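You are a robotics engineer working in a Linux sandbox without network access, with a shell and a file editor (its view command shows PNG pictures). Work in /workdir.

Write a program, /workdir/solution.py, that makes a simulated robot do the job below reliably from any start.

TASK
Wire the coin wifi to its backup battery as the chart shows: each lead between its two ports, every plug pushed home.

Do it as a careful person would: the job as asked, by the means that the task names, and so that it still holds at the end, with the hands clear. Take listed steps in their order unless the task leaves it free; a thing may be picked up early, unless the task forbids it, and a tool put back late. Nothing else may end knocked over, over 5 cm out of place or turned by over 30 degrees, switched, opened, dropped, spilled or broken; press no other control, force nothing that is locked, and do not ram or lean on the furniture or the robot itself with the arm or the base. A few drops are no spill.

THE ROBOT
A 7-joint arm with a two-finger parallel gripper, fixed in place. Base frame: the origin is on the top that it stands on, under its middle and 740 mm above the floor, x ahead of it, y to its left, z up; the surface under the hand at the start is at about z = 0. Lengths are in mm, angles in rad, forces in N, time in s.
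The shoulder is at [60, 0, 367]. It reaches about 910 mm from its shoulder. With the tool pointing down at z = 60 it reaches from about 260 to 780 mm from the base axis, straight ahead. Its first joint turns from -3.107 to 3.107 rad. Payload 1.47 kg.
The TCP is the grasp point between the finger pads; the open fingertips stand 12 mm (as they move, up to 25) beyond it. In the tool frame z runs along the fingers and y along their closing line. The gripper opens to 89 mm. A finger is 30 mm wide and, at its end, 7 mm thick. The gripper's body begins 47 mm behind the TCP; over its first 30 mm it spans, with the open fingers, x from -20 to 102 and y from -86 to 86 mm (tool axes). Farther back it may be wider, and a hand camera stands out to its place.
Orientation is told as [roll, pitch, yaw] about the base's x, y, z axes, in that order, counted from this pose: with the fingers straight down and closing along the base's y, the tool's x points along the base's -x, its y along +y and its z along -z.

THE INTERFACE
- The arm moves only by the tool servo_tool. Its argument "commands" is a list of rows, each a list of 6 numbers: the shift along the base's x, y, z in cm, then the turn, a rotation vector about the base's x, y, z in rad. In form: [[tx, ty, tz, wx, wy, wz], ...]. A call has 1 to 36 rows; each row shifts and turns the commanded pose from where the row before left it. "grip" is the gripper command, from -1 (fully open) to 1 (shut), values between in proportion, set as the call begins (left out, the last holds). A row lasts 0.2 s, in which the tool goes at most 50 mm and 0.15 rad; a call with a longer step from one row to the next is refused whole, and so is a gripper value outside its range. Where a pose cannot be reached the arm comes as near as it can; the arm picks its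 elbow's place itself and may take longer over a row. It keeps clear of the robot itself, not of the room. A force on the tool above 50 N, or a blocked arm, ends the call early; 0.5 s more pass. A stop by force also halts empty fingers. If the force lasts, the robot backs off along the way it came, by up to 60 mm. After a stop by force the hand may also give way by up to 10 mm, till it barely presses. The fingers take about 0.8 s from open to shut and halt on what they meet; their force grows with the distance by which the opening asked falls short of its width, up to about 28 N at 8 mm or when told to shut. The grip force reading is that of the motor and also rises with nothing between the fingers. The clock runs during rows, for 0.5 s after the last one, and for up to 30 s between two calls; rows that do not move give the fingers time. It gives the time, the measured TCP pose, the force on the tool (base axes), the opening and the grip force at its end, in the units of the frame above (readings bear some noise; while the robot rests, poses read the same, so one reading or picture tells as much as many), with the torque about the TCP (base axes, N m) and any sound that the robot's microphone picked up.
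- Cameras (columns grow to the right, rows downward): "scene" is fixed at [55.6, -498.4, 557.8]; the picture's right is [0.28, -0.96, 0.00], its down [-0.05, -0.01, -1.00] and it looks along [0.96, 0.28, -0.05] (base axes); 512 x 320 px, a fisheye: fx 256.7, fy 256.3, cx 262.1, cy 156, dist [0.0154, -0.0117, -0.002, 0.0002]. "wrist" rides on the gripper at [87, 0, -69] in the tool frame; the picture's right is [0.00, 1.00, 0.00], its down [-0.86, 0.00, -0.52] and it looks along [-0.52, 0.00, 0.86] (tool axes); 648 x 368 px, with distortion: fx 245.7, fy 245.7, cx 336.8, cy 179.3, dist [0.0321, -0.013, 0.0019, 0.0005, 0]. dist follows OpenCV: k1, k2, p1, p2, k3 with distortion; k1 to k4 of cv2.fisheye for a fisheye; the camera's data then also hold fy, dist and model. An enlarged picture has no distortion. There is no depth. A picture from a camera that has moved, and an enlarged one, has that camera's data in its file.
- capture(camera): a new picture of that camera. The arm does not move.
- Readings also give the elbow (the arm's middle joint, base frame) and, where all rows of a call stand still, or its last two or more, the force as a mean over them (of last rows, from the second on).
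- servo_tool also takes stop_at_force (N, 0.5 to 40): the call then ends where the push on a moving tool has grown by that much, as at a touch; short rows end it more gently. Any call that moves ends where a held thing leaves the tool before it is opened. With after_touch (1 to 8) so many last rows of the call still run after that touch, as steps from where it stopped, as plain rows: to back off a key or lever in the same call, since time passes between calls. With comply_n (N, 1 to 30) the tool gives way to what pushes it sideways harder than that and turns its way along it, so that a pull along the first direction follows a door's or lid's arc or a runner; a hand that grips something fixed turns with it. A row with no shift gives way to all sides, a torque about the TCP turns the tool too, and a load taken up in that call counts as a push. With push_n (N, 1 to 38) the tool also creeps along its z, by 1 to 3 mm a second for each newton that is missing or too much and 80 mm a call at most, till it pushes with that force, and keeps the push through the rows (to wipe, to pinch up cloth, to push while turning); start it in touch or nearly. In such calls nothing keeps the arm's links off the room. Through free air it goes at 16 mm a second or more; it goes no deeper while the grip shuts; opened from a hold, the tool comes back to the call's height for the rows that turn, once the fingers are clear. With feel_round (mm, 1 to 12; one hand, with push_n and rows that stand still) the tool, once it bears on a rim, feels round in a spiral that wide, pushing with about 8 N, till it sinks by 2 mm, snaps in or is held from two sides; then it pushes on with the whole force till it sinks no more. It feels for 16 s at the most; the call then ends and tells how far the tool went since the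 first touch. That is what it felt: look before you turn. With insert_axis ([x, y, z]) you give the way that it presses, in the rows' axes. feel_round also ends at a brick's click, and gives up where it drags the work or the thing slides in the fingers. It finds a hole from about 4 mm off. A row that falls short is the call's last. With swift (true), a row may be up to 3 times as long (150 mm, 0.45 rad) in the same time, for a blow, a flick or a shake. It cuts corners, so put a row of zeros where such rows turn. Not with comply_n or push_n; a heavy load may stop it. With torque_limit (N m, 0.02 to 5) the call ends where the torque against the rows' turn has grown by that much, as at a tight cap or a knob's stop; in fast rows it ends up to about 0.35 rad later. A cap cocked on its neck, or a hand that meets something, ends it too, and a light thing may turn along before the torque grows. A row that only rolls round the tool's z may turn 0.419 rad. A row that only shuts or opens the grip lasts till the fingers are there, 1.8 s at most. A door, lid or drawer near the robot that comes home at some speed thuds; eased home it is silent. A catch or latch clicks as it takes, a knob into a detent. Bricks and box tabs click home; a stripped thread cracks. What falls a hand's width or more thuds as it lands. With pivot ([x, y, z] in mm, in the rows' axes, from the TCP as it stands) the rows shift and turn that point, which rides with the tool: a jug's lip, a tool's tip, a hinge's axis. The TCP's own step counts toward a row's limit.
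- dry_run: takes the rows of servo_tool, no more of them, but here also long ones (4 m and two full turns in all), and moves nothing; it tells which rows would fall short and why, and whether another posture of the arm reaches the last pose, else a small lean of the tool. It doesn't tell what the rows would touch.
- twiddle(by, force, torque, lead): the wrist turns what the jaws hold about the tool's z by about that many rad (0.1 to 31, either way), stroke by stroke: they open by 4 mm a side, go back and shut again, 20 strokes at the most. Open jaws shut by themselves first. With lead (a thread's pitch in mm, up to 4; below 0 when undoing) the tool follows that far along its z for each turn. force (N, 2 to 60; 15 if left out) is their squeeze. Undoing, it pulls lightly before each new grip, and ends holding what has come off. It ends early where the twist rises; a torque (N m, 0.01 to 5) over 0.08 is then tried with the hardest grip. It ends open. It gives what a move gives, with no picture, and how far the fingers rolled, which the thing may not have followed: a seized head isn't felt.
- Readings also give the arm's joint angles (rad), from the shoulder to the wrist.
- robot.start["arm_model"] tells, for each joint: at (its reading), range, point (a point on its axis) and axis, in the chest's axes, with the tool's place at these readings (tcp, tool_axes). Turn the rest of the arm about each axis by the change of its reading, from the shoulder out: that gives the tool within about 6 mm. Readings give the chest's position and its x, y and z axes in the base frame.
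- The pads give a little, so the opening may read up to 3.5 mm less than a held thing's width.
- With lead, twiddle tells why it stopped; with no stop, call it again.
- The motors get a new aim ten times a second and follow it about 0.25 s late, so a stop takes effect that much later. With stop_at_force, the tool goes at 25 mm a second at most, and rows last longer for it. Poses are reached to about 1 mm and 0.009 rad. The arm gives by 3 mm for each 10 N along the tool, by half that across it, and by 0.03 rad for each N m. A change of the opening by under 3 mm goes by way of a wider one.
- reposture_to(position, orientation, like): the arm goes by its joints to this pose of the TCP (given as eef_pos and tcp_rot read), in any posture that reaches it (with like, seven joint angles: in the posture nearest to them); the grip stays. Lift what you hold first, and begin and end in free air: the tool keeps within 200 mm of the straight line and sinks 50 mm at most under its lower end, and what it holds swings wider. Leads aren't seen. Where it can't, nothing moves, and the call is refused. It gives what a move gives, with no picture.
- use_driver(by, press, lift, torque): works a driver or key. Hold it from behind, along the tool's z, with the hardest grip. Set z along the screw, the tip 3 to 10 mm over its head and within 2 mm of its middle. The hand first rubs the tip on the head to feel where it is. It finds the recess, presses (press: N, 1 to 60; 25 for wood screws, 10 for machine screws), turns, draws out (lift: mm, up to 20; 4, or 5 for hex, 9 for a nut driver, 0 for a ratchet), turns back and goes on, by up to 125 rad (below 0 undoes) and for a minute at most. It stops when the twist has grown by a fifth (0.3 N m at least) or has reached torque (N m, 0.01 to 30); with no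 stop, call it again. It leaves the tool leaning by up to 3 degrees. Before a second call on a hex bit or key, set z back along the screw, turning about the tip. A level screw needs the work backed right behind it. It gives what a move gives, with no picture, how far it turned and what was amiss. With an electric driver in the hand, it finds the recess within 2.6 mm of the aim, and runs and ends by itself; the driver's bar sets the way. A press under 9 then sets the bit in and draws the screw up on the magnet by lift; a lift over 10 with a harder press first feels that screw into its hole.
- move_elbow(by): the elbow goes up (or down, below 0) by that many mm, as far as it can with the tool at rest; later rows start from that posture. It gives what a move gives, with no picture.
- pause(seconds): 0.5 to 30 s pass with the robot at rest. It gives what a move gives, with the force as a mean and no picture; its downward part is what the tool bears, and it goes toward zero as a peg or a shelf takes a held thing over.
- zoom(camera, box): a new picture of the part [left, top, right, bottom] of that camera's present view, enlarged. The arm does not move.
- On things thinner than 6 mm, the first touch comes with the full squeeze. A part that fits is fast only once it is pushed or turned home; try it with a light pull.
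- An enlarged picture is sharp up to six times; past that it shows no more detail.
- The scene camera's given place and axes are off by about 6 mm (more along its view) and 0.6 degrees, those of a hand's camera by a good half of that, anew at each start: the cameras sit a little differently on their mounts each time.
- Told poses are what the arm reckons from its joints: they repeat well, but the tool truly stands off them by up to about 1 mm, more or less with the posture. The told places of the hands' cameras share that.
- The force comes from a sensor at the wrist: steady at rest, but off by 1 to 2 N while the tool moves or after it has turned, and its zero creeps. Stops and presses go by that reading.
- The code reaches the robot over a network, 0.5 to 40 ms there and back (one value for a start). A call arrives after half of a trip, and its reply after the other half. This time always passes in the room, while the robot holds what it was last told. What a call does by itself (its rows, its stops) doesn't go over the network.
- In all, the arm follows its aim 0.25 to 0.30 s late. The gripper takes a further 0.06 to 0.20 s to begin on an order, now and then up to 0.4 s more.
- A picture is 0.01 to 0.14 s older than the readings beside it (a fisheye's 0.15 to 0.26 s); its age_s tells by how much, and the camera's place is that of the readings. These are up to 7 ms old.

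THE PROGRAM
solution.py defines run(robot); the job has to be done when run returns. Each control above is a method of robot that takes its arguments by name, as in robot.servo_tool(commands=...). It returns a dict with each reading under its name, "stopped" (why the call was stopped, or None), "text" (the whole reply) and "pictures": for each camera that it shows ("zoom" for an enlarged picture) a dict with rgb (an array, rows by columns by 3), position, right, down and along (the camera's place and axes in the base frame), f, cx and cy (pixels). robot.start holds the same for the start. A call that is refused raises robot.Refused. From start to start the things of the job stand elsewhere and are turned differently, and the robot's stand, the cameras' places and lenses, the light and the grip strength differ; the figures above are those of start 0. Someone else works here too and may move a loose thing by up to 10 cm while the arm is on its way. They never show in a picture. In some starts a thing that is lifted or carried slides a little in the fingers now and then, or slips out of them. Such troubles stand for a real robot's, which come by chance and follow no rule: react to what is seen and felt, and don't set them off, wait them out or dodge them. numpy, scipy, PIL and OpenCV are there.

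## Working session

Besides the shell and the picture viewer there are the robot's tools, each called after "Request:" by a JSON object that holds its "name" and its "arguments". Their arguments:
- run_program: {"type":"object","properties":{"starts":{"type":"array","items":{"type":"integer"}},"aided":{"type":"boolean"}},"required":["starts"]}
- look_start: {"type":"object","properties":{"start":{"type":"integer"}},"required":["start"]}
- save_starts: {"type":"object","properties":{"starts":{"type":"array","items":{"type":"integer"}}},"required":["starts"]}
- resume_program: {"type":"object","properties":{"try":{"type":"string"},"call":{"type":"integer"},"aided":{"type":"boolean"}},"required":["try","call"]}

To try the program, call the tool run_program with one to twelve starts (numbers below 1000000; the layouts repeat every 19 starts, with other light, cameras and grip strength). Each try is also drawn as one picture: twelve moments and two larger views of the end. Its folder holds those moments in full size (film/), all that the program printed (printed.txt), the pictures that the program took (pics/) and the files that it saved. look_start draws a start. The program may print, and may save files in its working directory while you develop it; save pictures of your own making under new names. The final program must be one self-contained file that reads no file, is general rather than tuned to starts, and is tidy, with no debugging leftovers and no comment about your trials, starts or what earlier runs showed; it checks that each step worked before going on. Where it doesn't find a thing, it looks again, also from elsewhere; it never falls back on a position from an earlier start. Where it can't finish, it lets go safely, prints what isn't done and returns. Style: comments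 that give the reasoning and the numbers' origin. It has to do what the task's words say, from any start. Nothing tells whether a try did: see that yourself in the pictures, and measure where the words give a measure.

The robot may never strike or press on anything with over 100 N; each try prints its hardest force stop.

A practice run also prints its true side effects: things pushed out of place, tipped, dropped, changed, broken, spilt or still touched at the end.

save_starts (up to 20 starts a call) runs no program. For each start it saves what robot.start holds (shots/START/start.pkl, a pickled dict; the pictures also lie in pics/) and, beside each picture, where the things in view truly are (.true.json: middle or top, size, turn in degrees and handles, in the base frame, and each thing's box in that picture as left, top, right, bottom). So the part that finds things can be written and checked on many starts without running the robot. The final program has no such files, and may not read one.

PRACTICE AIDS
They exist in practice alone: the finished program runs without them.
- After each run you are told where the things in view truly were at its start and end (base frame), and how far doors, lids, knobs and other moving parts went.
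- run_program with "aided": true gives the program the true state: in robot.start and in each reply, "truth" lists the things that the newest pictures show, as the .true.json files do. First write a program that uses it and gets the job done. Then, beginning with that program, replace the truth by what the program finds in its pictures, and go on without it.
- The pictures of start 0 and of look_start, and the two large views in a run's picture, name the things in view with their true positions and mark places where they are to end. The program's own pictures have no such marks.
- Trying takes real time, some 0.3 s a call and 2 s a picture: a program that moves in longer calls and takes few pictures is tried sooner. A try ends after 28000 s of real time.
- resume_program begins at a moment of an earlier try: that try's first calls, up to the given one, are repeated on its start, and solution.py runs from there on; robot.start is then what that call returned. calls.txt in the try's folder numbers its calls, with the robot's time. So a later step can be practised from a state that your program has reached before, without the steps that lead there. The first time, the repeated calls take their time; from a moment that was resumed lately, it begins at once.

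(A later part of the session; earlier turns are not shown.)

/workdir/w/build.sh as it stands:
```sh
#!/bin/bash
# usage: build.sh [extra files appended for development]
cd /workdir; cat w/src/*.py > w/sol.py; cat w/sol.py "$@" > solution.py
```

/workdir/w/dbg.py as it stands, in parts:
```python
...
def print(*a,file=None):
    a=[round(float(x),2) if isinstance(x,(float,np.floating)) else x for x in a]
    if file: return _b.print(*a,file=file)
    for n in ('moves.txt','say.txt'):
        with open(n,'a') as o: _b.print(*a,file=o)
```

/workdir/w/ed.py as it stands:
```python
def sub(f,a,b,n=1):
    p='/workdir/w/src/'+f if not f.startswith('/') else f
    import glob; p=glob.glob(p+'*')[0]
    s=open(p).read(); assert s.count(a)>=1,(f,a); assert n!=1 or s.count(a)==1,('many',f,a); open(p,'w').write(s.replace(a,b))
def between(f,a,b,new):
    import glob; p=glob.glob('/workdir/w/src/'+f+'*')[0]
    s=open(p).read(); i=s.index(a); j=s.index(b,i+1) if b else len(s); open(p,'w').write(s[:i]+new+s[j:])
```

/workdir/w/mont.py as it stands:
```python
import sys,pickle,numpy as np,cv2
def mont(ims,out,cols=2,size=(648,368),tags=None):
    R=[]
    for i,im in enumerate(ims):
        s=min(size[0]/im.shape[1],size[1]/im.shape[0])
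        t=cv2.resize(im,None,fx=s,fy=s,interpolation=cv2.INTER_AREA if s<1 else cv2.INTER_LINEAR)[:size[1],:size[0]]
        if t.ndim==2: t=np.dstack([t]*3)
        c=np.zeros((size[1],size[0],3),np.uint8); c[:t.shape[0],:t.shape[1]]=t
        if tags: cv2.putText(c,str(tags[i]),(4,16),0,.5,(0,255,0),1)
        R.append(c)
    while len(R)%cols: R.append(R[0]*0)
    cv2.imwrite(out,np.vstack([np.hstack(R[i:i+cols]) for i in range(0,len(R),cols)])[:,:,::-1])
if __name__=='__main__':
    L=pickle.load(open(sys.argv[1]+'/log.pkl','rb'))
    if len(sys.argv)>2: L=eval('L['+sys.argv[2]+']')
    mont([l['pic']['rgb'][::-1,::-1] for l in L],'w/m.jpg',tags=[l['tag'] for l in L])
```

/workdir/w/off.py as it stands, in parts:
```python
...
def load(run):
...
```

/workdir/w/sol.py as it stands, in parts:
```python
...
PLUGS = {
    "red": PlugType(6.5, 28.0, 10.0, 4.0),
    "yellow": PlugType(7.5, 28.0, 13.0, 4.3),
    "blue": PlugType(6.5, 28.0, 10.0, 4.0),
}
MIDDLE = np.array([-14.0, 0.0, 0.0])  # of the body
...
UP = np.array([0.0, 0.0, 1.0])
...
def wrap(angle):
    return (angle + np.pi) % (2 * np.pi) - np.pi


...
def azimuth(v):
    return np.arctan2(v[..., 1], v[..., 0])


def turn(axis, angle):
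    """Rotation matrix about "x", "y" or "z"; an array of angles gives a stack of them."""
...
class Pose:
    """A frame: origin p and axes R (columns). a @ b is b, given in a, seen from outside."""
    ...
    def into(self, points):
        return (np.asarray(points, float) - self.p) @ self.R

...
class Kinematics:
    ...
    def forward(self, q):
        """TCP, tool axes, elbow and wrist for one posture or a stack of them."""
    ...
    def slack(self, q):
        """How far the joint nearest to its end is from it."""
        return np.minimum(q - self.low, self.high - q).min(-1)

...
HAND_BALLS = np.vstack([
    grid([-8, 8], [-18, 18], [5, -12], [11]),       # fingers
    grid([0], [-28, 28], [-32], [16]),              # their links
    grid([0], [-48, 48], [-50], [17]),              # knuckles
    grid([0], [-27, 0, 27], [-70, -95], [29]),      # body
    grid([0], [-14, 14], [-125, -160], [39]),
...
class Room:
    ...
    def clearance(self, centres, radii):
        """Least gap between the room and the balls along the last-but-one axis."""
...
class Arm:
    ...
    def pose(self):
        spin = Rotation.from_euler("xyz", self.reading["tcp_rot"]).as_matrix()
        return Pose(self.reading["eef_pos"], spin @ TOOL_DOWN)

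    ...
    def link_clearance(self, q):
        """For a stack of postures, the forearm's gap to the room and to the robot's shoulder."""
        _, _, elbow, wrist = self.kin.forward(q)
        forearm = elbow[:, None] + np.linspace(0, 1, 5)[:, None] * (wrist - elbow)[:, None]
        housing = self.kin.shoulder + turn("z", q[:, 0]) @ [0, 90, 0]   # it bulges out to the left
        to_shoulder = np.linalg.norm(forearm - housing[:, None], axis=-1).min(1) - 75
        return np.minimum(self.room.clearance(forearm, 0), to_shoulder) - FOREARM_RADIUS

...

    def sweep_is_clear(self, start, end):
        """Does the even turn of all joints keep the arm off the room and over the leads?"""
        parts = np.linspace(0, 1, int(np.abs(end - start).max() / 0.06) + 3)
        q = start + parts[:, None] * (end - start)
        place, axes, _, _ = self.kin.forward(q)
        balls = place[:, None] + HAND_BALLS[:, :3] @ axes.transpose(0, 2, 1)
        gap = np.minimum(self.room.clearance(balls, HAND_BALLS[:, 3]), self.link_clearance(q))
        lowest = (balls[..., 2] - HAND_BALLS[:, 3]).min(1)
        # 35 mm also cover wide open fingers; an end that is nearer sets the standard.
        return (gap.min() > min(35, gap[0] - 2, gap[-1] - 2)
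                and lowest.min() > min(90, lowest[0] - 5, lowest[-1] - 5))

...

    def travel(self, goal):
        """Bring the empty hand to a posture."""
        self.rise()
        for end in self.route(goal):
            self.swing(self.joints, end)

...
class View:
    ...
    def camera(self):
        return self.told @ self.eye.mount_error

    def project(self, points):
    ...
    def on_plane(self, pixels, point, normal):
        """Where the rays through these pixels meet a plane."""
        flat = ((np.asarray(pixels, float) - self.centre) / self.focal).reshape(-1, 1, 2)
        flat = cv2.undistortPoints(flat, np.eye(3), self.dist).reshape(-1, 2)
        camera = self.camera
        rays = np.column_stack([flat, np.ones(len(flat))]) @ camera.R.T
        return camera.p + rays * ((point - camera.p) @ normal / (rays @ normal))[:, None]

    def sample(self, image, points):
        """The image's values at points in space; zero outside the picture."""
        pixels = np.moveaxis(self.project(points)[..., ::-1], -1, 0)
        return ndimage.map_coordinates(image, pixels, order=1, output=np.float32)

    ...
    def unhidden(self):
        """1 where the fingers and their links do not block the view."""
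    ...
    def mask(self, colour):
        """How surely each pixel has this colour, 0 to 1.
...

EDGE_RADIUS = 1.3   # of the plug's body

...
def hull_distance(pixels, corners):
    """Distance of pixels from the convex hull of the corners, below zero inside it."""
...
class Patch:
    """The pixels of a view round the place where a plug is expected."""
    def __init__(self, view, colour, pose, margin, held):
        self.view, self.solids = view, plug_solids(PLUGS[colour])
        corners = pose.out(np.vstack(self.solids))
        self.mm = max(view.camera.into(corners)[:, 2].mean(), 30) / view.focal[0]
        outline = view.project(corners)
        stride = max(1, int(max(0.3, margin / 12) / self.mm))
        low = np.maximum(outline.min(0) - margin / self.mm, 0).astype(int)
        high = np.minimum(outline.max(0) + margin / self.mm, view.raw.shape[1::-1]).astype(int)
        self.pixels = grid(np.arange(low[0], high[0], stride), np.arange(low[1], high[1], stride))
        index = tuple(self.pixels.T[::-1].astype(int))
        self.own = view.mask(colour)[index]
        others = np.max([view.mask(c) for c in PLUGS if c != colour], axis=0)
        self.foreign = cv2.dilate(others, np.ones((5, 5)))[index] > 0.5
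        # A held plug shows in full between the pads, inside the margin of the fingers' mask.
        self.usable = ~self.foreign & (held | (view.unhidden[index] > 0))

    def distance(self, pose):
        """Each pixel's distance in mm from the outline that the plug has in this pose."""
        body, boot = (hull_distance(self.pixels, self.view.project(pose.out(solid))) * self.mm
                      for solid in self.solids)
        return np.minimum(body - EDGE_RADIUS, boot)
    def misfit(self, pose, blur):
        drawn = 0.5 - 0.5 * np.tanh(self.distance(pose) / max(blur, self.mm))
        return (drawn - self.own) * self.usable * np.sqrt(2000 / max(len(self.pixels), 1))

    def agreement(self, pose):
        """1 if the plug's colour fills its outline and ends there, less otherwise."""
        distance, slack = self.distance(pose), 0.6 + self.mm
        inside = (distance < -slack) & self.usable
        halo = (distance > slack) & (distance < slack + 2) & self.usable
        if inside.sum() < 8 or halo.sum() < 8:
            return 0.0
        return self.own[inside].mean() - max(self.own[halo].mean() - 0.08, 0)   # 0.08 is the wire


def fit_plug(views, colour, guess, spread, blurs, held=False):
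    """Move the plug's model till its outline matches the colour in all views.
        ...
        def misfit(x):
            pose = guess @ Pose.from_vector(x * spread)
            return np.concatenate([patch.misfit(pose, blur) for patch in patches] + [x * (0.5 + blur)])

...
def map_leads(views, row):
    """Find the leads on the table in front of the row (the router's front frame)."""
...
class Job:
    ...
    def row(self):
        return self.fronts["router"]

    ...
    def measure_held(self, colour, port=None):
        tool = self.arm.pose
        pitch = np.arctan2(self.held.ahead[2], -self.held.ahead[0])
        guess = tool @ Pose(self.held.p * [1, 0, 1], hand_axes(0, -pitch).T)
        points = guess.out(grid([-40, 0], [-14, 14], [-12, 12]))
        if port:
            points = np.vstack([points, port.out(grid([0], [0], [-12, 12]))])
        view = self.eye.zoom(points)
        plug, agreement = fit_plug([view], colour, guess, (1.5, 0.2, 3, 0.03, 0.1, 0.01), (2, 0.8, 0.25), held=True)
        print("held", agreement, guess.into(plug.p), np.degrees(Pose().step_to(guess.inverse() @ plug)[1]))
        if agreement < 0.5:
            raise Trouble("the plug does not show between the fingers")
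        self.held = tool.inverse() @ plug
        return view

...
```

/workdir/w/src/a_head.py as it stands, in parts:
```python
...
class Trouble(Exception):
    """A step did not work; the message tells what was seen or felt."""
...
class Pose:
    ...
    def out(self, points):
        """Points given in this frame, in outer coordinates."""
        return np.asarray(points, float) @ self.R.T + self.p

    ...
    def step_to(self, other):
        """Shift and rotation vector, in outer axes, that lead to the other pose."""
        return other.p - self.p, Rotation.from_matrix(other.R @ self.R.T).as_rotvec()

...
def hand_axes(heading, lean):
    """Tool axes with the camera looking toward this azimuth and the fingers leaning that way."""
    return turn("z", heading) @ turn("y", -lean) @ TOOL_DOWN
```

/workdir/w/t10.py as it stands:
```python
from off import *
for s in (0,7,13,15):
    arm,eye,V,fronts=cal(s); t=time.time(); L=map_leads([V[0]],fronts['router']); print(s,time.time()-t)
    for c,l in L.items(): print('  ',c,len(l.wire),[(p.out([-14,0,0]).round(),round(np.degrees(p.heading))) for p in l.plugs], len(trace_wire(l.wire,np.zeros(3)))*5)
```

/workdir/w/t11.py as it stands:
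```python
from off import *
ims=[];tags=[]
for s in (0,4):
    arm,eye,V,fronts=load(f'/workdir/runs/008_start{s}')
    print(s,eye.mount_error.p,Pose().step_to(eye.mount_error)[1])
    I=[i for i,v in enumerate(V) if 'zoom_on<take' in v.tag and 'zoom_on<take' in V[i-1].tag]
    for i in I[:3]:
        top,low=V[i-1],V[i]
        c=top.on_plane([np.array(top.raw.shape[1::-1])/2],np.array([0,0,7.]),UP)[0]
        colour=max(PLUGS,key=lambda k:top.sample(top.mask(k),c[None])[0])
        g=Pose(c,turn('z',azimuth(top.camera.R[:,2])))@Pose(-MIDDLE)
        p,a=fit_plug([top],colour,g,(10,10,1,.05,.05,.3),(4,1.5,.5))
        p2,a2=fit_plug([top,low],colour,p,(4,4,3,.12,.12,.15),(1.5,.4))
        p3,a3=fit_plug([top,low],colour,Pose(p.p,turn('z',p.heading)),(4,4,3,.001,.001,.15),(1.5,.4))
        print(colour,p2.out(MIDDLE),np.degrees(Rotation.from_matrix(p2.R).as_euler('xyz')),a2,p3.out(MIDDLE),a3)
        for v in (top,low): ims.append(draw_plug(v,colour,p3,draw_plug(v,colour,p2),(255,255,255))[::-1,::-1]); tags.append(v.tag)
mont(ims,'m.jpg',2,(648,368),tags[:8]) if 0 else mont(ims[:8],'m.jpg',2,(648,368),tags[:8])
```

View /workdir/w/m.jpg

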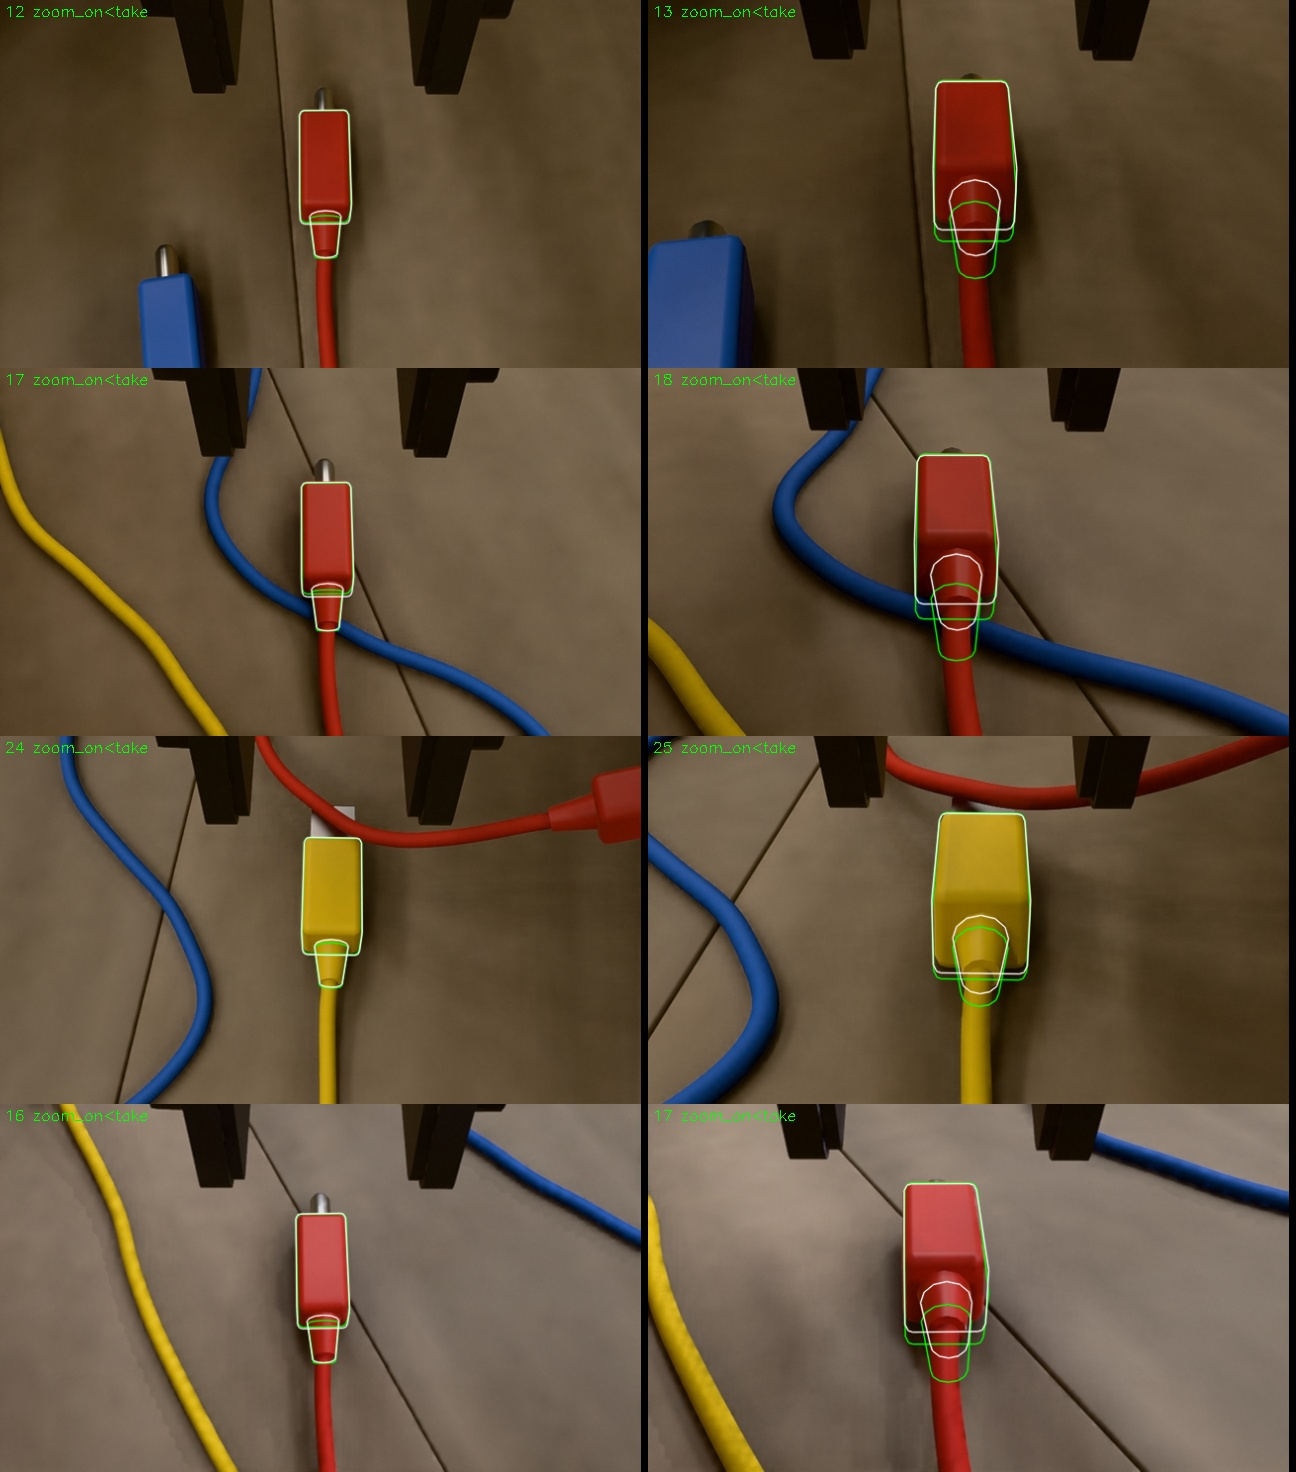

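```bash
cd /workdir; grep -n -B4 "ended early" runs/008_start13/moves.txt | cut -c1-330; cd w; python3 - <<'E'
from ed import *
between('c_arm','    def sweep_is_clear','    def travel','''    def sweep(self, start, end):
        """Along the even turn of all joints: the arm's gaps to the room, the hand's heights."""
        parts = np.linspace(0, 1, int(np.abs(end - start).max() / 0.06) + 3)
        q = start + parts[:, None] * (end - start)
        place, axes, _, _ = self.kin.forward(q)
        balls = place[:, None] + HAND_BALLS[:, :3] @ axes.transpose(0, 2, 1)
        gap = np.minimum(self.room.clearance(balls, HAND_BALLS[:, 3]), self.link_clearance(q))
        return np.column_stack([gap, (balls[..., 2] - HAND_BALLS[:, 3]).min(1)])

    def route(self, goal):
        """Postures that lead to the goal: direct if that is clear, else by one detour."""
        start = self.joints
        direct = self.sweep(start, goal)
        # A gap of 35 mm also covers wide open fingers, and a height of 90 mm clears the
        # leads. Where the start or the goal has less, that is the standard.
        needed = np.minimum([35, 90], direct[[0, -1]].min(0) - [2, 5])
        if (direct > needed).all():
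            return [goal]
        rng = np.random.default_rng(0)
        detours = (start + goal) / 2 + rng.normal(size=(600, 7)) * np.linspace(0.15, 1.2, 600)[:, None]
        for via in detours[self.kin.slack(detours) > 0.2]:
            if (self.sweep(start, via) > needed).all() and (self.sweep(via, goal) > needed).all():
                return [via, goal]
        raise Trouble("no clear way for the arm")

''')
sub('g_plug','''        self.usable = ~self.foreign & (held | (view.unhidden[index] > 0))
''','''        self.usable = ~self.foreign & (held | (view.unhidden[index] > 0))
        # The wire bends any way, so a cone behind the boot is left out of the comparison.
        rim = self.solids[1][12:]
        cone = view.project(pose.out(np.vstack([rim, rim * [1, 3, 3] - [20, 0, 0]])))
        self.usable &= hull_distance(self.pixels, cone) > 0
''')
sub('g_plug','self.own[inside].mean() - max(self.own[halo].mean() - 0.08, 0)   # 0.08 is the wire','self.own[inside].mean() - self.own[halo].mean()')
sub('i_job','hand_axes(0, -pitch).T','hand_axes(0, pitch).T')
E
./build.sh w/dbg.py; python3 t11.py; python3 t10.py
```

```text
26-take_posture swing<travel {} t=35.4 eef_po=[569.5,-420.6,287.7] tcp_ro=[0.0,0.161,0.787] force=[0.7,0.1,-0.8] wrist_=[-0.03,0.11,-0.01] finger=26.5 grip_f=0.0 joint =[-0.618,0.752,-0.031,1.075,-0.141,1.34,1.749]
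27-VIEW 13 look_over_table<run
28-== red ('battery', '12 V') 1
29-take_posture swing<travel {} t=40.5 eef_po=[372.3,-241.6,34.5] tcp_ro=[-0.568,-0.433,-2.885] force=[2.2,-2.4,4.9] wrist_=[-0.15,0.12,0.12] finger=26.5 grip_f=0.4 joint =[-1.126,0.925,0.506,1.754,-0.36,1.297,-0.546]
30:TROUBLE a move ended early: None
0 [ 0.57 -0.32 -1.65] [-0.01  0.   -0.01]
red [226.98 143.1    6.39] [  0.46   3.85 130.05] 0.9992575 [226.81 143.38   5.71] 0.9954375
red [ 496.87 -136.33    6.77] [  0.66   1.91 -65.1 ] 0.9996826 [ 496.88 -136.48    6.4 ] 0.99793214
yellow [397.34  21.94   8.24] [ -0.52   4.39 141.15] 0.996951 [397.06  22.12   7.62] 0.9956559
4 [1.24 0.01 6.43] [ 0. -0. -0.]
red [ 586.45 -226.36    7.66] [  0.31   4.77 -70.21] 0.99822825 [ 586.53 -226.71    6.8 ] 0.99023455
yellow [406.28 -26.58   8.14] [  0.35   5.07 139.35] 0.99998987 [406.02 -26.33   7.37] 0.99606895
yellow [ 688.78 -269.47    7.87] [ -1.75   3.57 -38.38] 0.9914916 [ 689.19 -269.64    7.25] 0.9927096
0 0.8162705898284912
   red 349 [(array([ 498., -136.,    7.]), -65)] 100
   yellow 1056 [(array([396.,  23.,   9.]), 144), (array([ 696., -222.,    8.]), -42)] 430
   blue 665 [] 535
7 1.1544568538665771
   red 897 [(array([ 167., -251.,    7.]), 87), (array([ 142., -655.,    7.]), -93)] 445
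   yellow 1294 [(array([ 192., -401.,    9.]), 62), (array([ 144., -764.,    8.]), -103)] 430
   blue 731 [] 525
13 0.9412565231323242
   red 472 [(array([ 515., -234.,    7.]), -51)] 340
   yellow 1017 [(array([ 337., -139.,    8.]), 140), (array([ 630., -386.,    8.]), -43)] 425
   blue 875 [(array([ 718., -395.,    7.]), -37)] 580
15 0.8381893634796143
   red 188 [(array([ 521., -129.,    7.]), -43)] 90
   yellow 1027 [(array([452., -52.,   8.]), 136), (array([ 678., -361.,    8.]), -55)] 425
   blue 651 [(array([388., 110.,   7.]), 123)] 175
```

```bash
cd /workdir/w; cat > t12.py <<'E'
from off import *
import sol, dataclasses
D=[]
for s in (0,2,4,13):
    arm,eye,V,fronts=load(f'/workdir/runs/008_start{s}')
    I=[i for i,v in enumerate(V) if 'zoom_on<take' in v.tag and 'zoom_on<take' in V[i-1].tag]
    for i in I:
        top,low=V[i-1],V[i]
        c=top.on_plane([np.array(top.raw.shape[1::-1])/2],np.array([0,0,7.]),UP)[0]
        colour=max(PLUGS,key=lambda k:top.sample(top.mask(k),c[None])[0])
        g=Pose(c,turn('z',azimuth(top.camera.R[:,2])))@Pose(-MIDDLE)
        p,a=fit_plug([top],colour,g,(10,10,1,.05,.05,.3),(4,1.5,.5))
        D.append((s,colour,top,low,p))
O=dict(PLUGS)
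for dl,er,dh in ((0,1.3,0),(0,2,0),(-.4,1.6,0),(-.4,2,0),(0,2,-.1),(0,2.5,0)):
    sol.EDGE_RADIUS=er
    for c in O: sol.PLUGS[c]=dataclasses.replace(O[c],length=28+dl,half=O[c].half+dh)
    R=[]
    for s,colour,top,low,p in D:
        p2,a2=fit_plug([top,low],colour,p,(4,4,3,.12,.12,.15),(1.5,.4))
        e=sum((Patch(v,colour,p2,3.7,False).misfit(p2,.4)**2).sum() for v in (top,low))
        R.append([p2.out(MIDDLE)[2]-O[colour].half,*np.degrees(Rotation.from_matrix(p2.R).as_euler('xyz')[:2]),e])
    R=np.array(R)
    print(dl,er,dh)
    for c in O:
        m=np.array([d[1]==c for d in D]); print('   ',c,R[m].mean(0),R[m].std(0))
E
python3 t12.py
```

```text
0 1.3 0
    red [ 0.39  0.36  3.48 47.71] [0.47 0.24 1.03 5.21]
    yellow [ 0.23  0.17  4.   78.34] [ 0.74  1.39  1.18 73.91]
    blue [-0.56  0.49  2.59 53.87] [ 1.39  0.54  1.27 12.64]
0 2 0
    red [ 0.29  0.31  1.94 41.16] [0.48 0.13 0.85 2.27]
    yellow [ 0.03  0.2   1.94 81.55] [ 0.74  1.17  1.32 84.65]
    blue [-0.68  0.31  0.55 53.33] [ 1.42  0.43  1.57 15.4 ]
-0.4 1.6 0
    red [ 0.3   0.33  2.05 42.18] [0.49 0.16 0.95 3.29]
    yellow [ 0.09  0.19  2.28 77.79] [ 0.73  1.25  1.3  79.69]
    blue [-0.71  0.36  0.76 52.46] [ 1.43  0.45  1.5  14.56]
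-0.4 2 0
    red [ 0.22  0.32  0.97 40.41] [0.49 0.14 0.86 2.1 ]
    yellow [ 0.    0.22  0.88 83.42] [ 0.74  1.14  1.39 85.34]
    blue [-0.79  0.29 -0.67 54.04] [ 1.46  0.4   1.66 16.05]
0 2 -0.1
    red [ 0.35  0.63  1.16 35.5 ] [0.46 0.32 0.84 4.15]
    yellow [ 0.11  0.29  1.21 86.47] [ 0.77  1.17  1.34 85.43]
    blue [-0.54  0.45 -0.26 54.41] [ 1.34  0.33  1.47 17.77]
0 2.5 0
    red [ 0.13  0.39  0.02 41.11] [0.48 0.31 0.91 2.  ]
    yellow [-0.06  0.18  0.03 88.53] [ 0.78  1.07  1.51 87.95]
    blue [-0.98  0.48 -1.75 58.42] [ 1.64  0.79  2.16 18.34]
```

```bash
cd /workdir/w; python3 - <<'E'
from ed import *
sub('g_plug','EDGE_RADIUS = 1.3 ','EDGE_RADIUS = 2.0 ')
E
./build.sh w/dbg.py
```

```text
(no output)
```

Request:
{"name": "run_program", "arguments": {"starts": [0,2,4,13], "aided": true}}

```text
start 0: the program ran to its end; ended at 222 s after 158 calls; force stops 0; side effects: none; picture: runs/009_start0/film.png
truly, at the start (base frame, mm): red lead middle [374.0, 11.0, 5.0]; red plug middle [228.0, 143.0, 7.0], turned 40.0 degrees; red plug middle [498.0, -135.0, 7.0], turned 25.0 degrees; yellow lead middle [547.0, -99.0, 3.0]; yellow plug middle [396.0, 23.0, 8.0], turned 51.0 degrees; yellow plug middle [697.0, -221.0, 8.0], turned 51.0 degrees; blue lead middle [477.0, -118.0, 2.0]; blue plug middle [229.0, 85.0, 7.0], turned 49.0 degrees; blue plug middle [726.0, -323.0, 7.0], turned 51.0 degrees
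truly, at the end (base frame, mm): red lead middle [312.0, 77.0, 26.0]; red plug middle [350.0, 181.0, 50.0], turned -45.0 degrees; red plug middle [439.0, 92.0, 50.0], turned 135.0 degrees; yellow lead middle [534.0, -126.0, 16.0]; yellow plug middle [518.0, 16.0, 50.0], turned -45.0 degrees; yellow plug middle [689.0, -214.0, 8.0], turned 78.0 degrees; blue lead middle [398.0, -59.0, 9.0]; blue plug middle [211.0, 184.0, 7.0], turned 23.0 degrees; blue plug middle [657.0, -125.0, 50.0], turned 135.0 degrees; wiring chart middle [556.0, 294.0, 175.0], turned -45.0 degrees

start 2: the program ran to its end; ended at 211 s after 140 calls; force stops 0; side effects: none; picture: runs/009_start2/film.png
truly, at the start (base frame, mm): red lead middle [482.0, 17.0, 3.0]; red plug middle [349.0, 168.0, 7.0], turned 41.0 degrees; red plug middle [615.0, -135.0, 7.0], turned 41.0 degrees; yellow lead middle [651.0, -214.0, 3.0]; yellow plug middle [507.0, -85.0, 8.0], turned 48.0 degrees; yellow plug middle [795.0, -343.0, 8.0], turned 48.0 degrees; blue lead middle [452.0, -194.0, 2.0]; blue plug middle [228.0, 35.0, 7.0], turned 44.0 degrees; blue plug middle [678.0, -424.0, 7.0], turned 44.0 degrees
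truly, at the end (base frame, mm): red lead middle [482.0, 17.0, 3.0]; red plug middle [349.0, 168.0, 7.0], turned 41.0 degrees; red plug middle [615.0, -135.0, 7.0], turned 41.0 degrees; yellow lead middle [547.0, -191.0, 12.0]; yellow plug middle [533.0, -68.0, 8.0], turned -26.0 degrees; yellow plug middle [677.0, -153.0, 48.0], turned 135.0 degrees; blue lead middle [464.0, -80.0, 15.0]; blue plug middle [347.0, 175.0, 46.0], turned -42.0 degrees; blue plug middle [728.0, -197.0, 50.0], turned 138.0 degrees; wiring chart middle [710.0, 147.0, 175.0], turned -49.0 degrees

start 4: the program ran to its end; ended at 233 s after 164 calls; force stops 0; side effects: none; picture: runs/009_start4/film.png
truly, at the start (base frame, mm): red lead middle [499.0, -46.0, 4.0]; red plug middle [387.0, 122.0, 7.0], turned 36.0 degrees; red plug middle [588.0, -226.0, 7.0], turned 20.0 degrees; yellow lead middle [553.0, -153.0, 3.0]; yellow plug middle [406.0, -27.0, 8.0], turned 49.0 degrees; yellow plug middle [699.0, -278.0, 8.0], turned 44.0 degrees; blue lead middle [433.0, -145.0, 2.0]; blue plug middle [260.0, 124.0, 7.0], turned 35.0 degrees; blue plug middle [629.0, -403.0, 7.0], turned 35.0 degrees; wiring chart middle [792.0, 100.0, 175.0], turned -46.0 degrees
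truly, at the end (base frame, mm): red lead middle [488.0, -2.0, 19.0]; red plug middle [355.0, 138.0, 7.0], turned 46.0 degrees; yellow lead middle [563.0, -176.0, 20.0]; yellow plug middle [584.0, -60.0, 48.0], turned -46.0 degrees; yellow plug middle [678.0, -155.0, 47.0], turned 140.0 degrees; blue lead middle [458.0, -89.0, 12.0]; blue plug middle [348.0, 175.0, 45.0], turned -40.0 degrees; blue plug middle [724.0, -200.0, 46.0], turned 135.0 degrees; wiring chart middle [792.0, 100.0, 175.0], turned -46.0 degrees

start 13: the program ran to its end; ended at 234 s after 153 calls; force stops 0; side effects: none; picture: runs/009_start13/film.png
truly, at the start (base frame, mm): red lead middle [388.0, -76.0, 3.0]; red plug middle [261.0, 81.0, 7.0], turned 39.0 degrees; red plug middle [516.0, -232.0, 7.0], turned 39.0 degrees; yellow lead middle [485.0, -262.0, 3.0]; yellow plug middle [336.0, -138.0, 8.0], turned 50.0 degrees; yellow plug middle [634.0, -386.0, 8.0], turned 50.0 degrees; blue lead middle [440.0, -255.0, 4.0]; blue plug middle [201.0, -11.0, 7.0], turned 54.0 degrees; blue plug middle [719.0, -394.0, 7.0], turned 54.0 degrees
truly, at the end (base frame, mm): red lead middle [247.0, 2.0, 14.0]; red plug middle [229.0, 153.0, 7.0], turned -17.0 degrees; red plug middle [386.0, 4.0, 50.0], turned 135.0 degrees; yellow lead middle [520.0, -271.0, 23.0]; yellow plug middle [548.0, -165.0, 48.0], turned -47.0 degrees; yellow plug middle [646.0, -255.0, 49.0], turned 134.0 degrees; blue lead middle [432.0, -193.0, 12.0]; blue plug middle [315.0, 75.0, 50.0], turned -45.0 degrees; blue plug middle [700.0, -387.0, 7.0], turned 28.0 degrees
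```

```bash
cd /workdir; for s in 0 2 4 13; do echo "--- $s"; cat runs/009_start$s/say.txt; done
```

```text
--- 0
== red ('battery', '12 V') 2
top 1.0 [ 1.91  0.05 -0.83]
both 1.0 [218.04 154.     5.55] [ -0.44   1.86 129.96]
held 0.96 [ 0.13 -0.25 -0.48] [ 1.88  1.03 -0.35]
held 0.82 [ 0.88 -0.47 -0.42] [1.92 0.12 0.86]
port 0.97 [0.   0.54 0.09]
touch [-5.48 -0.22 -0.78] None
push [ 1.82 -0.32 -0.78] snap
== red ('router', 'POWER') 1
top 1.0 [-0.49 -0.26  0.54]
both 1.0 [ 512.82 -142.47    6.13] [  2.97   0.33 -40.88]
held 0.88 [-2.33 -0.74  0.77] [1.07 3.1  2.07]
held 0.67 [ 3.27 -0.21 -1.18] [-0.32 -3.16  0.37]
port 0.96 [0.   0.23 0.01]
touch [-5.16  0.35 -0.43] None
push [ 1.59 -0.01 -0.52] snap
== yellow ('router', 'LAN') 1
top 1.0 [ 1.99 -2.2   1.01]
both 0.99 [386.48  31.09   7.32] [ -0.11   2.23 141.18]
held 0.66 [ 5.02 -0.61 -1.66] [ 2.76 -1.37  0.49]
held 0.91 [-4.54 -0.16  1.11] [0.39 1.97 0.6 ]
port 0.98 [0.   0.2  0.14]
touch [-9.58 -0.11  0.  ] None
push [ 1.52  0.06 -0.18] snap
== yellow ('coin box', 'DATA') 0
Trying another way: a move ended early: None
== blue ('battery', '5 V') 2
top 1.0 [ 0.68 -0.11  0.19]
both 1.0 [217.45  94.21   6.2 ] [ -0.03   1.65 139.3 ]
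held 0.84 [-2.87  0.05  1.02] [0.13 2.49 0.13]
TROUBLE a move was refused: it found no way there; nothing moved
== blue ('coin box', 'POWER') 2
top 1.0 [-0.98 -0.55 -0.21]
both 1.0 [ 671.45 -280.86    6.35] [  0.04   1.35 -36.51]
held 0.79 [-1.07 -0.68  0.3 ] [0.1  2.01 2.08]
held 0.82 [ 0.78 -0.2  -1.25] [0.51 0.04 0.66]
port 0.97 [ 0.   -0.02 -0.02]
touch [-5.77  0.72 -1.07] None
push [ 1.35  0.11 -0.93] snap
--- 2
== red ('battery', '12 V') 1
TROUBLE the hand cannot get at the plug
== red ('router', 'POWER') 1
TROUBLE the hand cannot get at the plug
== yellow ('router', 'LAN') 2
top 1.0 [-0.   -2.89  0.42]
both 0.96 [496.78 -75.96   6.82] [  2.32   2.96 139.  ]
held 0.57 [-4.95 -0.36  0.44] [-0.38 16.75  1.29]
held 0.0 [-0.71  0.15  0.34] [-0.32 -0.2  -0.55]
TROUBLE the plug does not show between the fingers
== yellow ('coin box', 'DATA') 2
top 1.0 [-1.21  1.36  0.21]
both 0.99 [ 768.92 -324.38    5.42] [ -0.04  -0.37 -22.33]
held 0.77 [-3.91  0.15  0.56] [-0.06  5.74 -1.02]
held 0.92 [-0.39  0.16  0.42] [-0.64  9.86 -0.47]
port 0.56 [0.   0.22 0.26]
touch [-15.32  -0.02  -1.39] None
felt [-10.61   0.23  -0.47] None
push [-9.81 -0.9  -0.96] None
== blue ('battery', '5 V') 2
top 1.0 [ 0.14 -2.66  0.62]
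both 1.0 [217.69  47.39   6.37] [  0.61   0.7  134.61]
held 0.88 [-3.09 -0.42  0.87] [-0.22  4.    1.58]
held 0.87 [-3.04  0.22 -0.28] [-0.83 13.6  -0.76]
port 0.98 [ 0.   -0.04  0.13]
touch [-13.04   0.02  -0.89] None
felt [-9.62 -0.61 -4.99] None
push [-9.25 -0.48 -5.31] None
== blue ('coin box', 'POWER') 1
top 1.0 [-1.6   0.41  0.32]
both 1.0 [ 632.   -377.36    6.42] [ -0.26   1.92 -43.83]
held 0.8 [-3.95 -0.11  1.04] [-0.03  4.97  0.1 ]
held 0.52 [0.02 0.33 0.49] [-0.6   8.15 -0.82]
port 0.77 [0.   0.13 0.71]
touch [-12.96  -0.15  -1.64] None
felt [-9.41 -0.99  3.49] None
push [-5.21 -1.62  3.92] snap
--- 4
== red ('battery', '12 V') 2
TROUBLE the hand cannot get at the plug
== red ('router', 'POWER') 2
top 1.0 [ 0.18 -1.72  0.53]
both 1.0 [ 590.61 -239.62    5.95] [ -0.37   2.34 -70.1 ]
held 0.72 [-3.69 -0.63  1.11] [0.61 5.9  2.43]
held 0.0 [0. 0. 0.] [-0.  0. -0.]
TROUBLE the plug does not show between the fingers
== yellow ('router', 'LAN') 2
top 1.0 [ 0.92 -1.7   0.47]
both 1.0 [396.62 -17.67   7.19] [ -0.65   2.57 139.91]
held 0.59 [-2.27 -0.32  5.87] [-0.46  5.16  1.44]
held 0.78 [-2.38 -0.05 -4.6 ] [-0.98  9.55  0.1 ]
port 0.92 [0.   0.29 0.57]
touch [-17.71  -0.16  -1.04] None
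felt [-12.09   0.27  -2.52] None
push [-11.46  -0.17  -2.65] None
== yellow ('coin box', 'DATA') 1
top 1.0 [-0.12 -1.5   1.07]
both 0.88 [ 722.58 -280.74    7.49] [-3.19 -0.3  -7.92]
held 0.75 [-4.2  -0.14  0.97] [0.67 6.34 0.51]
held 0.97 [-0.79  0.11  0.19] [-0.1   9.72 -0.37]
port 0.53 [0.   0.05 0.42]
touch [-17.91  -0.82  -0.6 ] None
felt [-13.04   0.55  -3.14] None
push [-12.4   -0.39  -3.15] None
== blue ('battery', '5 V') 2
top 1.0 [ 0.66 -1.13  0.44]
both 1.0 [251.27 137.92   5.99] [ -0.12  -0.15 125.11]
held 0.85 [-3.42 -0.25  0.93] [0.48 2.86 1.05]
held 0.81 [-6.34 -0.08  0.49] [-0.3  15.26  0.31]
port 0.98 [ 0.   -0.31  0.75]
touch [-15.67   0.38  -0.32] None
felt [-13.09  -0.89  -4.25] None
push [-12.35  -0.68  -4.51] None
== blue ('coin box', 'POWER') 1
top 1.0 [-0.21 -0.83  0.28]
both 1.0 [ 614.49 -386.72    6.54] [  0.1    1.05 -51.87]
held 0.8 [-3.23 -0.4   1.11] [0.84 3.93 2.17]
held 0.7 [-1.59 -0.02 -0.22] [ 0.86 11.59 -0.29]
port 0.9 [ 0.    0.38 -0.43]
touch [-13.31  -0.59  -1.63] None
felt [-11.54  -1.4   -1.37] None
push [-11.08  -1.21  -1.23] None
--- 13
== red ('battery', '12 V') 1
top 1.0 [-0.93 -0.88 -0.16]
both 1.0 [ 523.3  -243.7     5.91] [  0.3    0.78 -51.09]
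held 0.81 [-2.53 -0.82  0.49] [1.81 2.43 1.03]
held 0.87 [-0.6  -0.16  0.58] [ 1.57  1.08 -0.55]
port 0.97 [0.   0.2  0.34]
touch [-10.5   -0.1    0.02] None
felt [-3.68  0.04  0.7 ] snap
push [-3.13  0.04  0.67] None
== red ('router', 'POWER') 1
TROUBLE no clear way for the arm
== yellow ('router', 'LAN') 2
top 0.99 [ 1.58 -0.38  0.76]
both 0.97 [ 326.65 -128.59    7.43] [ -0.44   1.34 140.1 ]
held 0.65 [-1.35 -0.65  0.26] [ 0.22 12.36  1.86]
held 0.94 [ 0.01  0.08 -0.51] [-0.58  2.03  0.29]
port 0.34 [ 0.   -0.13  0.33]
touch [-12.87  -0.06  -1.21] None
felt [-7.57  1.1  -1.69] None
push [-6.61  0.11 -1.9 ] None
== yellow ('coin box', 'DATA') 1
top 1.0 [-1.37  0.69  0.92]
both 0.98 [ 651.62 -381.09    8.13] [ 0.81  0.33 -0.35]
held 0.8 [-2.6  -0.18  3.37] [ 1.75 -2.28  0.91]
held 0.66 [-2.08 -0.09 -1.43] [0.41 6.29 0.17]
port 0.9 [ 0.   -0.06  0.31]
touch [-15.9    0.44  -0.34] None
felt [-10.33   1.45   0.83] None
push [-5.95  0.52  1.17] snap
== blue ('battery', '5 V') 1
top 1.0 [ 0.13 -0.77 -0.06]
both 1.0 [190.61  -1.91   6.5 ] [ -2.85   2.76 139.49]
held 0.99 [-2.65 -0.66  1.35] [1.62 2.22 0.84]
held 0.82 [-0.63 -0.23  0.39] [ 1.11  0.24 -0.17]
port 0.97 [ 0.   -0.05  0.51]
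touch [-12.65  -0.21  -0.36] None
felt [-7.08 -0.05  1.06] None
push [-3.06  0.1   0.96] snap
== blue ('coin box', 'POWER') 1
TROUBLE the hand cannot get at the plug
```

```bash
cd /workdir/w; cat >> dbg.py <<'E'
_fp=fit_plug
def fit_plug(views,colour,guess,*a,**k):
    r=_fp(views,colour,guess,*a,**k)
    with open('fits.pkl','ab') as o: _pk.dump(dict(by=_sys._getframe(1).f_code.co_name,views=[v.index for v in views],colour=colour,guess=(guess.p,guess.R),pose=(r[0].p,r[0].R),agreement=r[1]),o)
    return r
E
cat > t13.py <<'E'
from off import *
ims=[];tags=[]
for s in (0,2,4,13):
    arm,eye,V,fronts=load(f'/workdir/runs/009_start{s}')
    print(s,eye.mount_error.p,Pose().step_to(eye.mount_error)[1]*1000)
    H=[v for v in V if 'measure_held' in v.tag][:6]
    for v in H: ims.append(v.raw[::-1,::-1]); tags.append(f'{s} '+v.tag)
mont(ims,'m.jpg',4,(380,216),tags)
E
python3 t13.py; grep -n -B3 -A1 -E "ended early|refused" ../runs/009_start0/moves.txt | cut -c1-330
```

```text
0 [ 0.52 -0.63 -2.12] [-9.97  4.89 -4.05]
2 [-1.74 -3.49  2.19] [ 5.5   1.65 -2.23]
4 [ 0.46 -1.3   4.98] [-2.9  -2.02 -7.11]
13 [ 3.04  2.86 -5.62] [-1.52  1.96  4.02]
138-take_posture swing<swing {} t=161.4 eef_po=[259.0,116.9,297.4] tcp_ro=[0.0,0.374,0.784] force=[0.3,1.1,0.1] wrist_=[-0.15,0.05,0.03] finger=26.0 grip_f=0.0 joint =[0.044,-0.555,0.496,2.553,0.127,1.445,2.749]
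139-VIEW 35 look_over_table<run
140-take_posture swing<travel {} t=163.2 eef_po=[532.4,-247.3,286.7] tcp_ro=[0.007,0.157,0.787] force=[0.0,0.2,-0.1] wrist_=[-0.05,0.01,0.0] finger=26.0 grip_f=0.1 joint =[-0.419,0.291,-0.007,1.78,-0.157,1.138,2.002]
141:Trying another way: a move ended early: None
142-take_posture swing<travel {} t=164.0 eef_po=[533.5,-245.1,287.8] tcp_ro=[0.002,0.161,0.787] force=[-0.2,0.6,-0.1] wrist_=[-0.09,-0.02,0.01] finger=26.0 grip_f=0.0 joint =[-0.414,0.286,-0.005,1.785,-0.164,1.134,2.011]
--
159-take_posture insert<run {} t=182.3 eef_po=[234.0,129.9,104.4] tcp_ro=[-0.014,-0.459,1.613] force=[-0.4,-0.4,-0.6] wrist_=[0.06,-0.03,-0.01] finger=13.2 grip_f=28.6 joint =[1.948,-0.562,-1.682,2.801,2.555,-0.197,-0.82]
160-take_posture insert<run {} t=183.7 eef_po=[230.9,163.0,103.9] tcp_ro=[-0.014,-0.469,1.206] force=[-1.1,0.4,-1.0] wrist_=[-0.02,-0.18,-0.07] finger=13.2 grip_f=27.6 joint =[1.838,-0.237,-1.251,2.925,2.721,0.105,-0.225]
161-take_posture insert<run {} t=183.7 eef_po=[230.9,163.0,103.9] tcp_ro=[-0.014,-0.469,1.206] force=[-1.1,0.4,-1.0] wrist_=[-0.02,-0.18,-0.07] finger=13.2 grip_f=27.6 joint =[1.838,-0.237,-1.251,2.925,2.721,0.105,-0.225]
162:TROUBLE a move was refused: it found no way there; nothing moved
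163-servo set_gap<run {'grip': 0.4157303370786517} t=184.9 eef_po=[231.2,163.4,104.1] tcp_ro=[-0.009,-0.468,1.199] force=[-0.9,0.6,-0.9] mean f=[-0.76,0.53,-0.84] wrist_=[-0.03,-0.14,-0.06] finger=26.0 grip_f=0.1 joint =[1.847,-0.237,-1.258,2.922,2.716,0.101,-0.213] heard=thud
```

View /workdir/w/m.jpg

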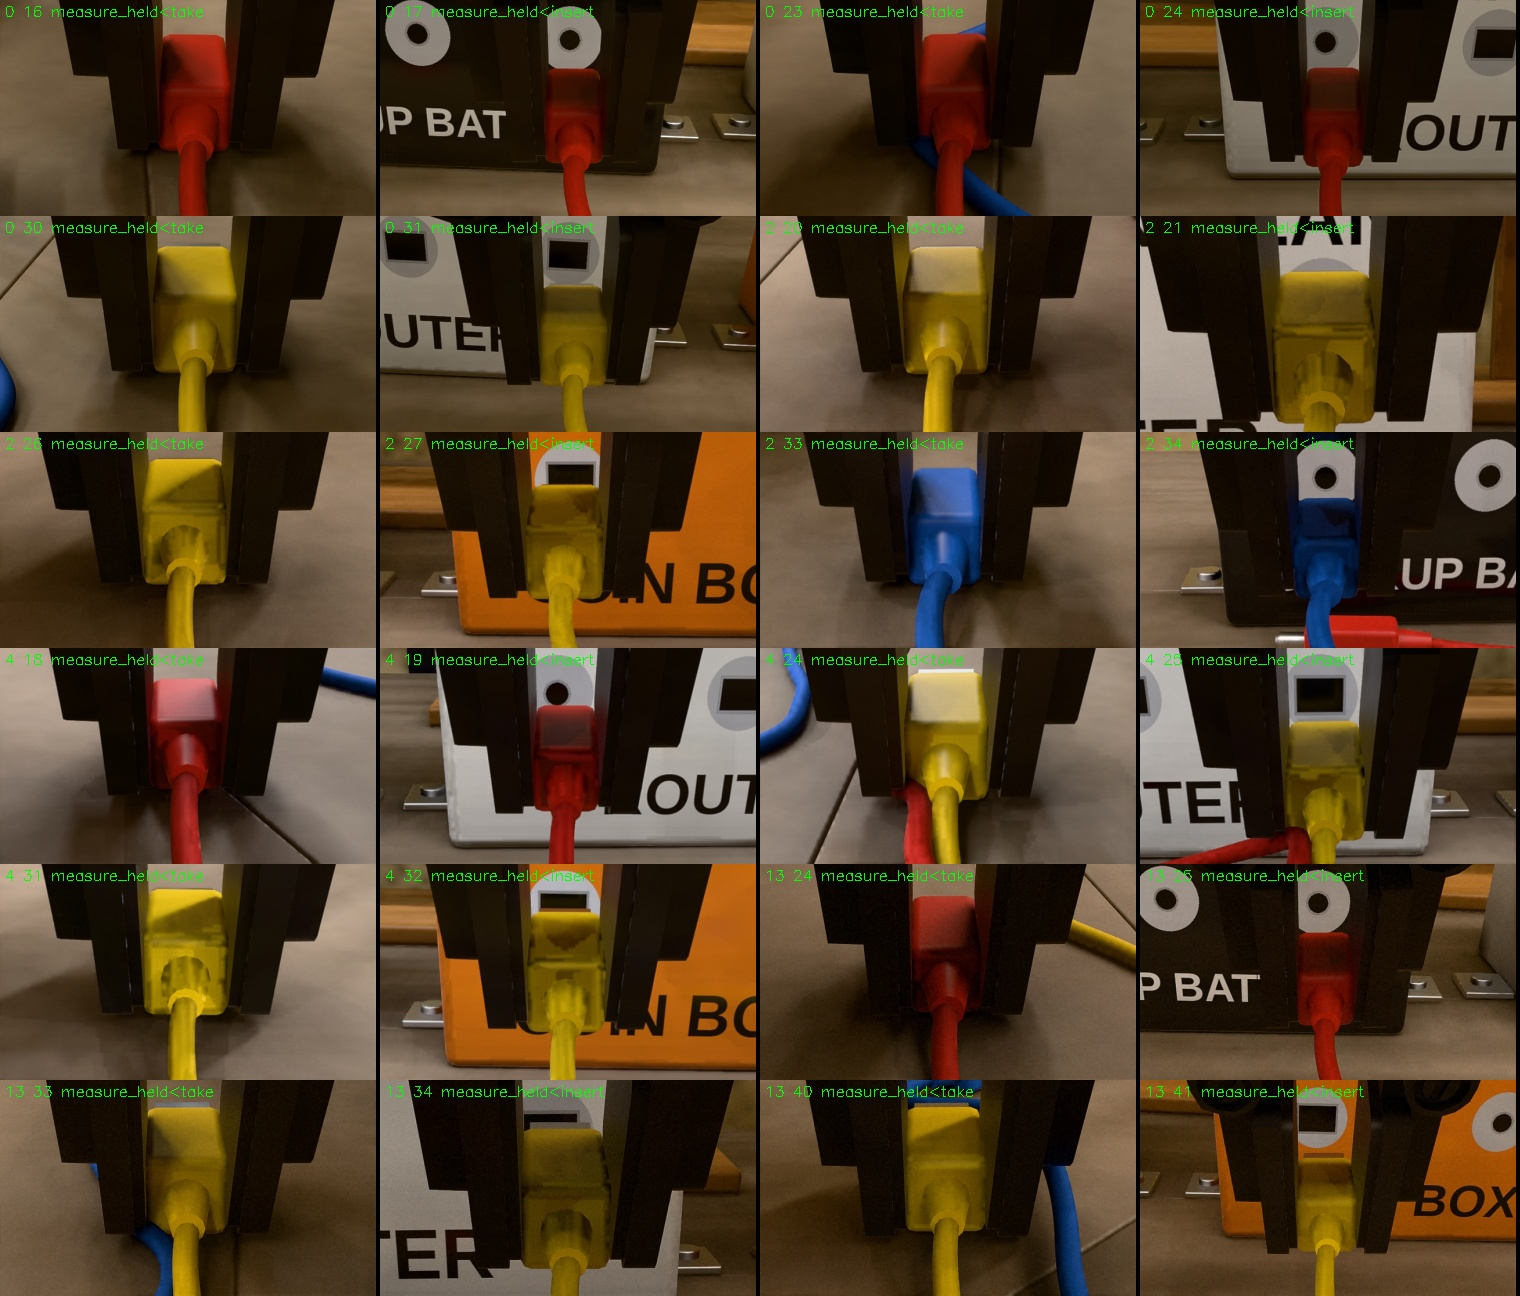

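```bash
cd /workdir/w; cat > t14.py <<'E'
from off import *
import sol
ims=[];tags=[]
_ip=sol.identify_plug
def ip(*a):
    r=_ip(*a); print('    ',a[1],round(float(r[0]),2),row.into(r[1].out(MIDDLE)).round(),round(np.degrees(wrap(r[1].heading-row.heading)))); return r
sol.identify_plug=ip
for s,k in ((0,3),(2,0),(13,0),(13,4)):
    arm,eye,V,fronts=load(f'/workdir/runs/009_start{s}'); row=fronts['router']
    H=[v for v in V if 'look_over' in v.tag][2*k:2*k+2]
    print(s,k); map_leads(H,row)
    for v in H: ims.append((v.raw*(0.6+0.4*v.unhidden[...,None])).astype(np.uint8)[::-1,::-1]); tags.append(f'{s} '+v.tag)
mont(ims,'m.jpg',2,(648,368),tags)
E
python3 t14.py
```

```text
0 3
     yellow 0.0 [ -51. -346.    8.] 120
     blue 1.0 [-168.  198.    7.] 92
     blue 1.0 [-104. -442.    7.] -85
2 0
     red 0.96 [ -50. -128.    7.] -95
     red 0.0 [-31. 249.   6.] 70
     yellow 0.84 [-92. -20.   9.] 94
     yellow 0.92 [ -70. -403.    9.] -88
     yellow 0.38 [-91. -22.   8.] -85
     yellow 0.39 [ -71. -399.   10.] 88
     blue 1.0 [-211. -380.    7.] -91
     blue 0.99 [-203.  265.    8.] 89
13 0
     red 0.99 [-90. -79.   8.] -96
     yellow 0.78 [-149.  112.   10.] 96
     yellow 0.82 [-115. -269.   10.] -85
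     yellow 0.15 [-149.   94.    7.] -103
     yellow 0.45 [-117. -263.   10.] 94
     blue 0.99 [-157.  299.    8.] 97
     blue 0.0 [ -58. -354.    6.] 100
13 4
     red 0.96 [-24. 389.   7.] 45
     blue 1.0 [-157.  300.    7.] 93
     blue 0.0 [ -58. -352.    6.] 100
```

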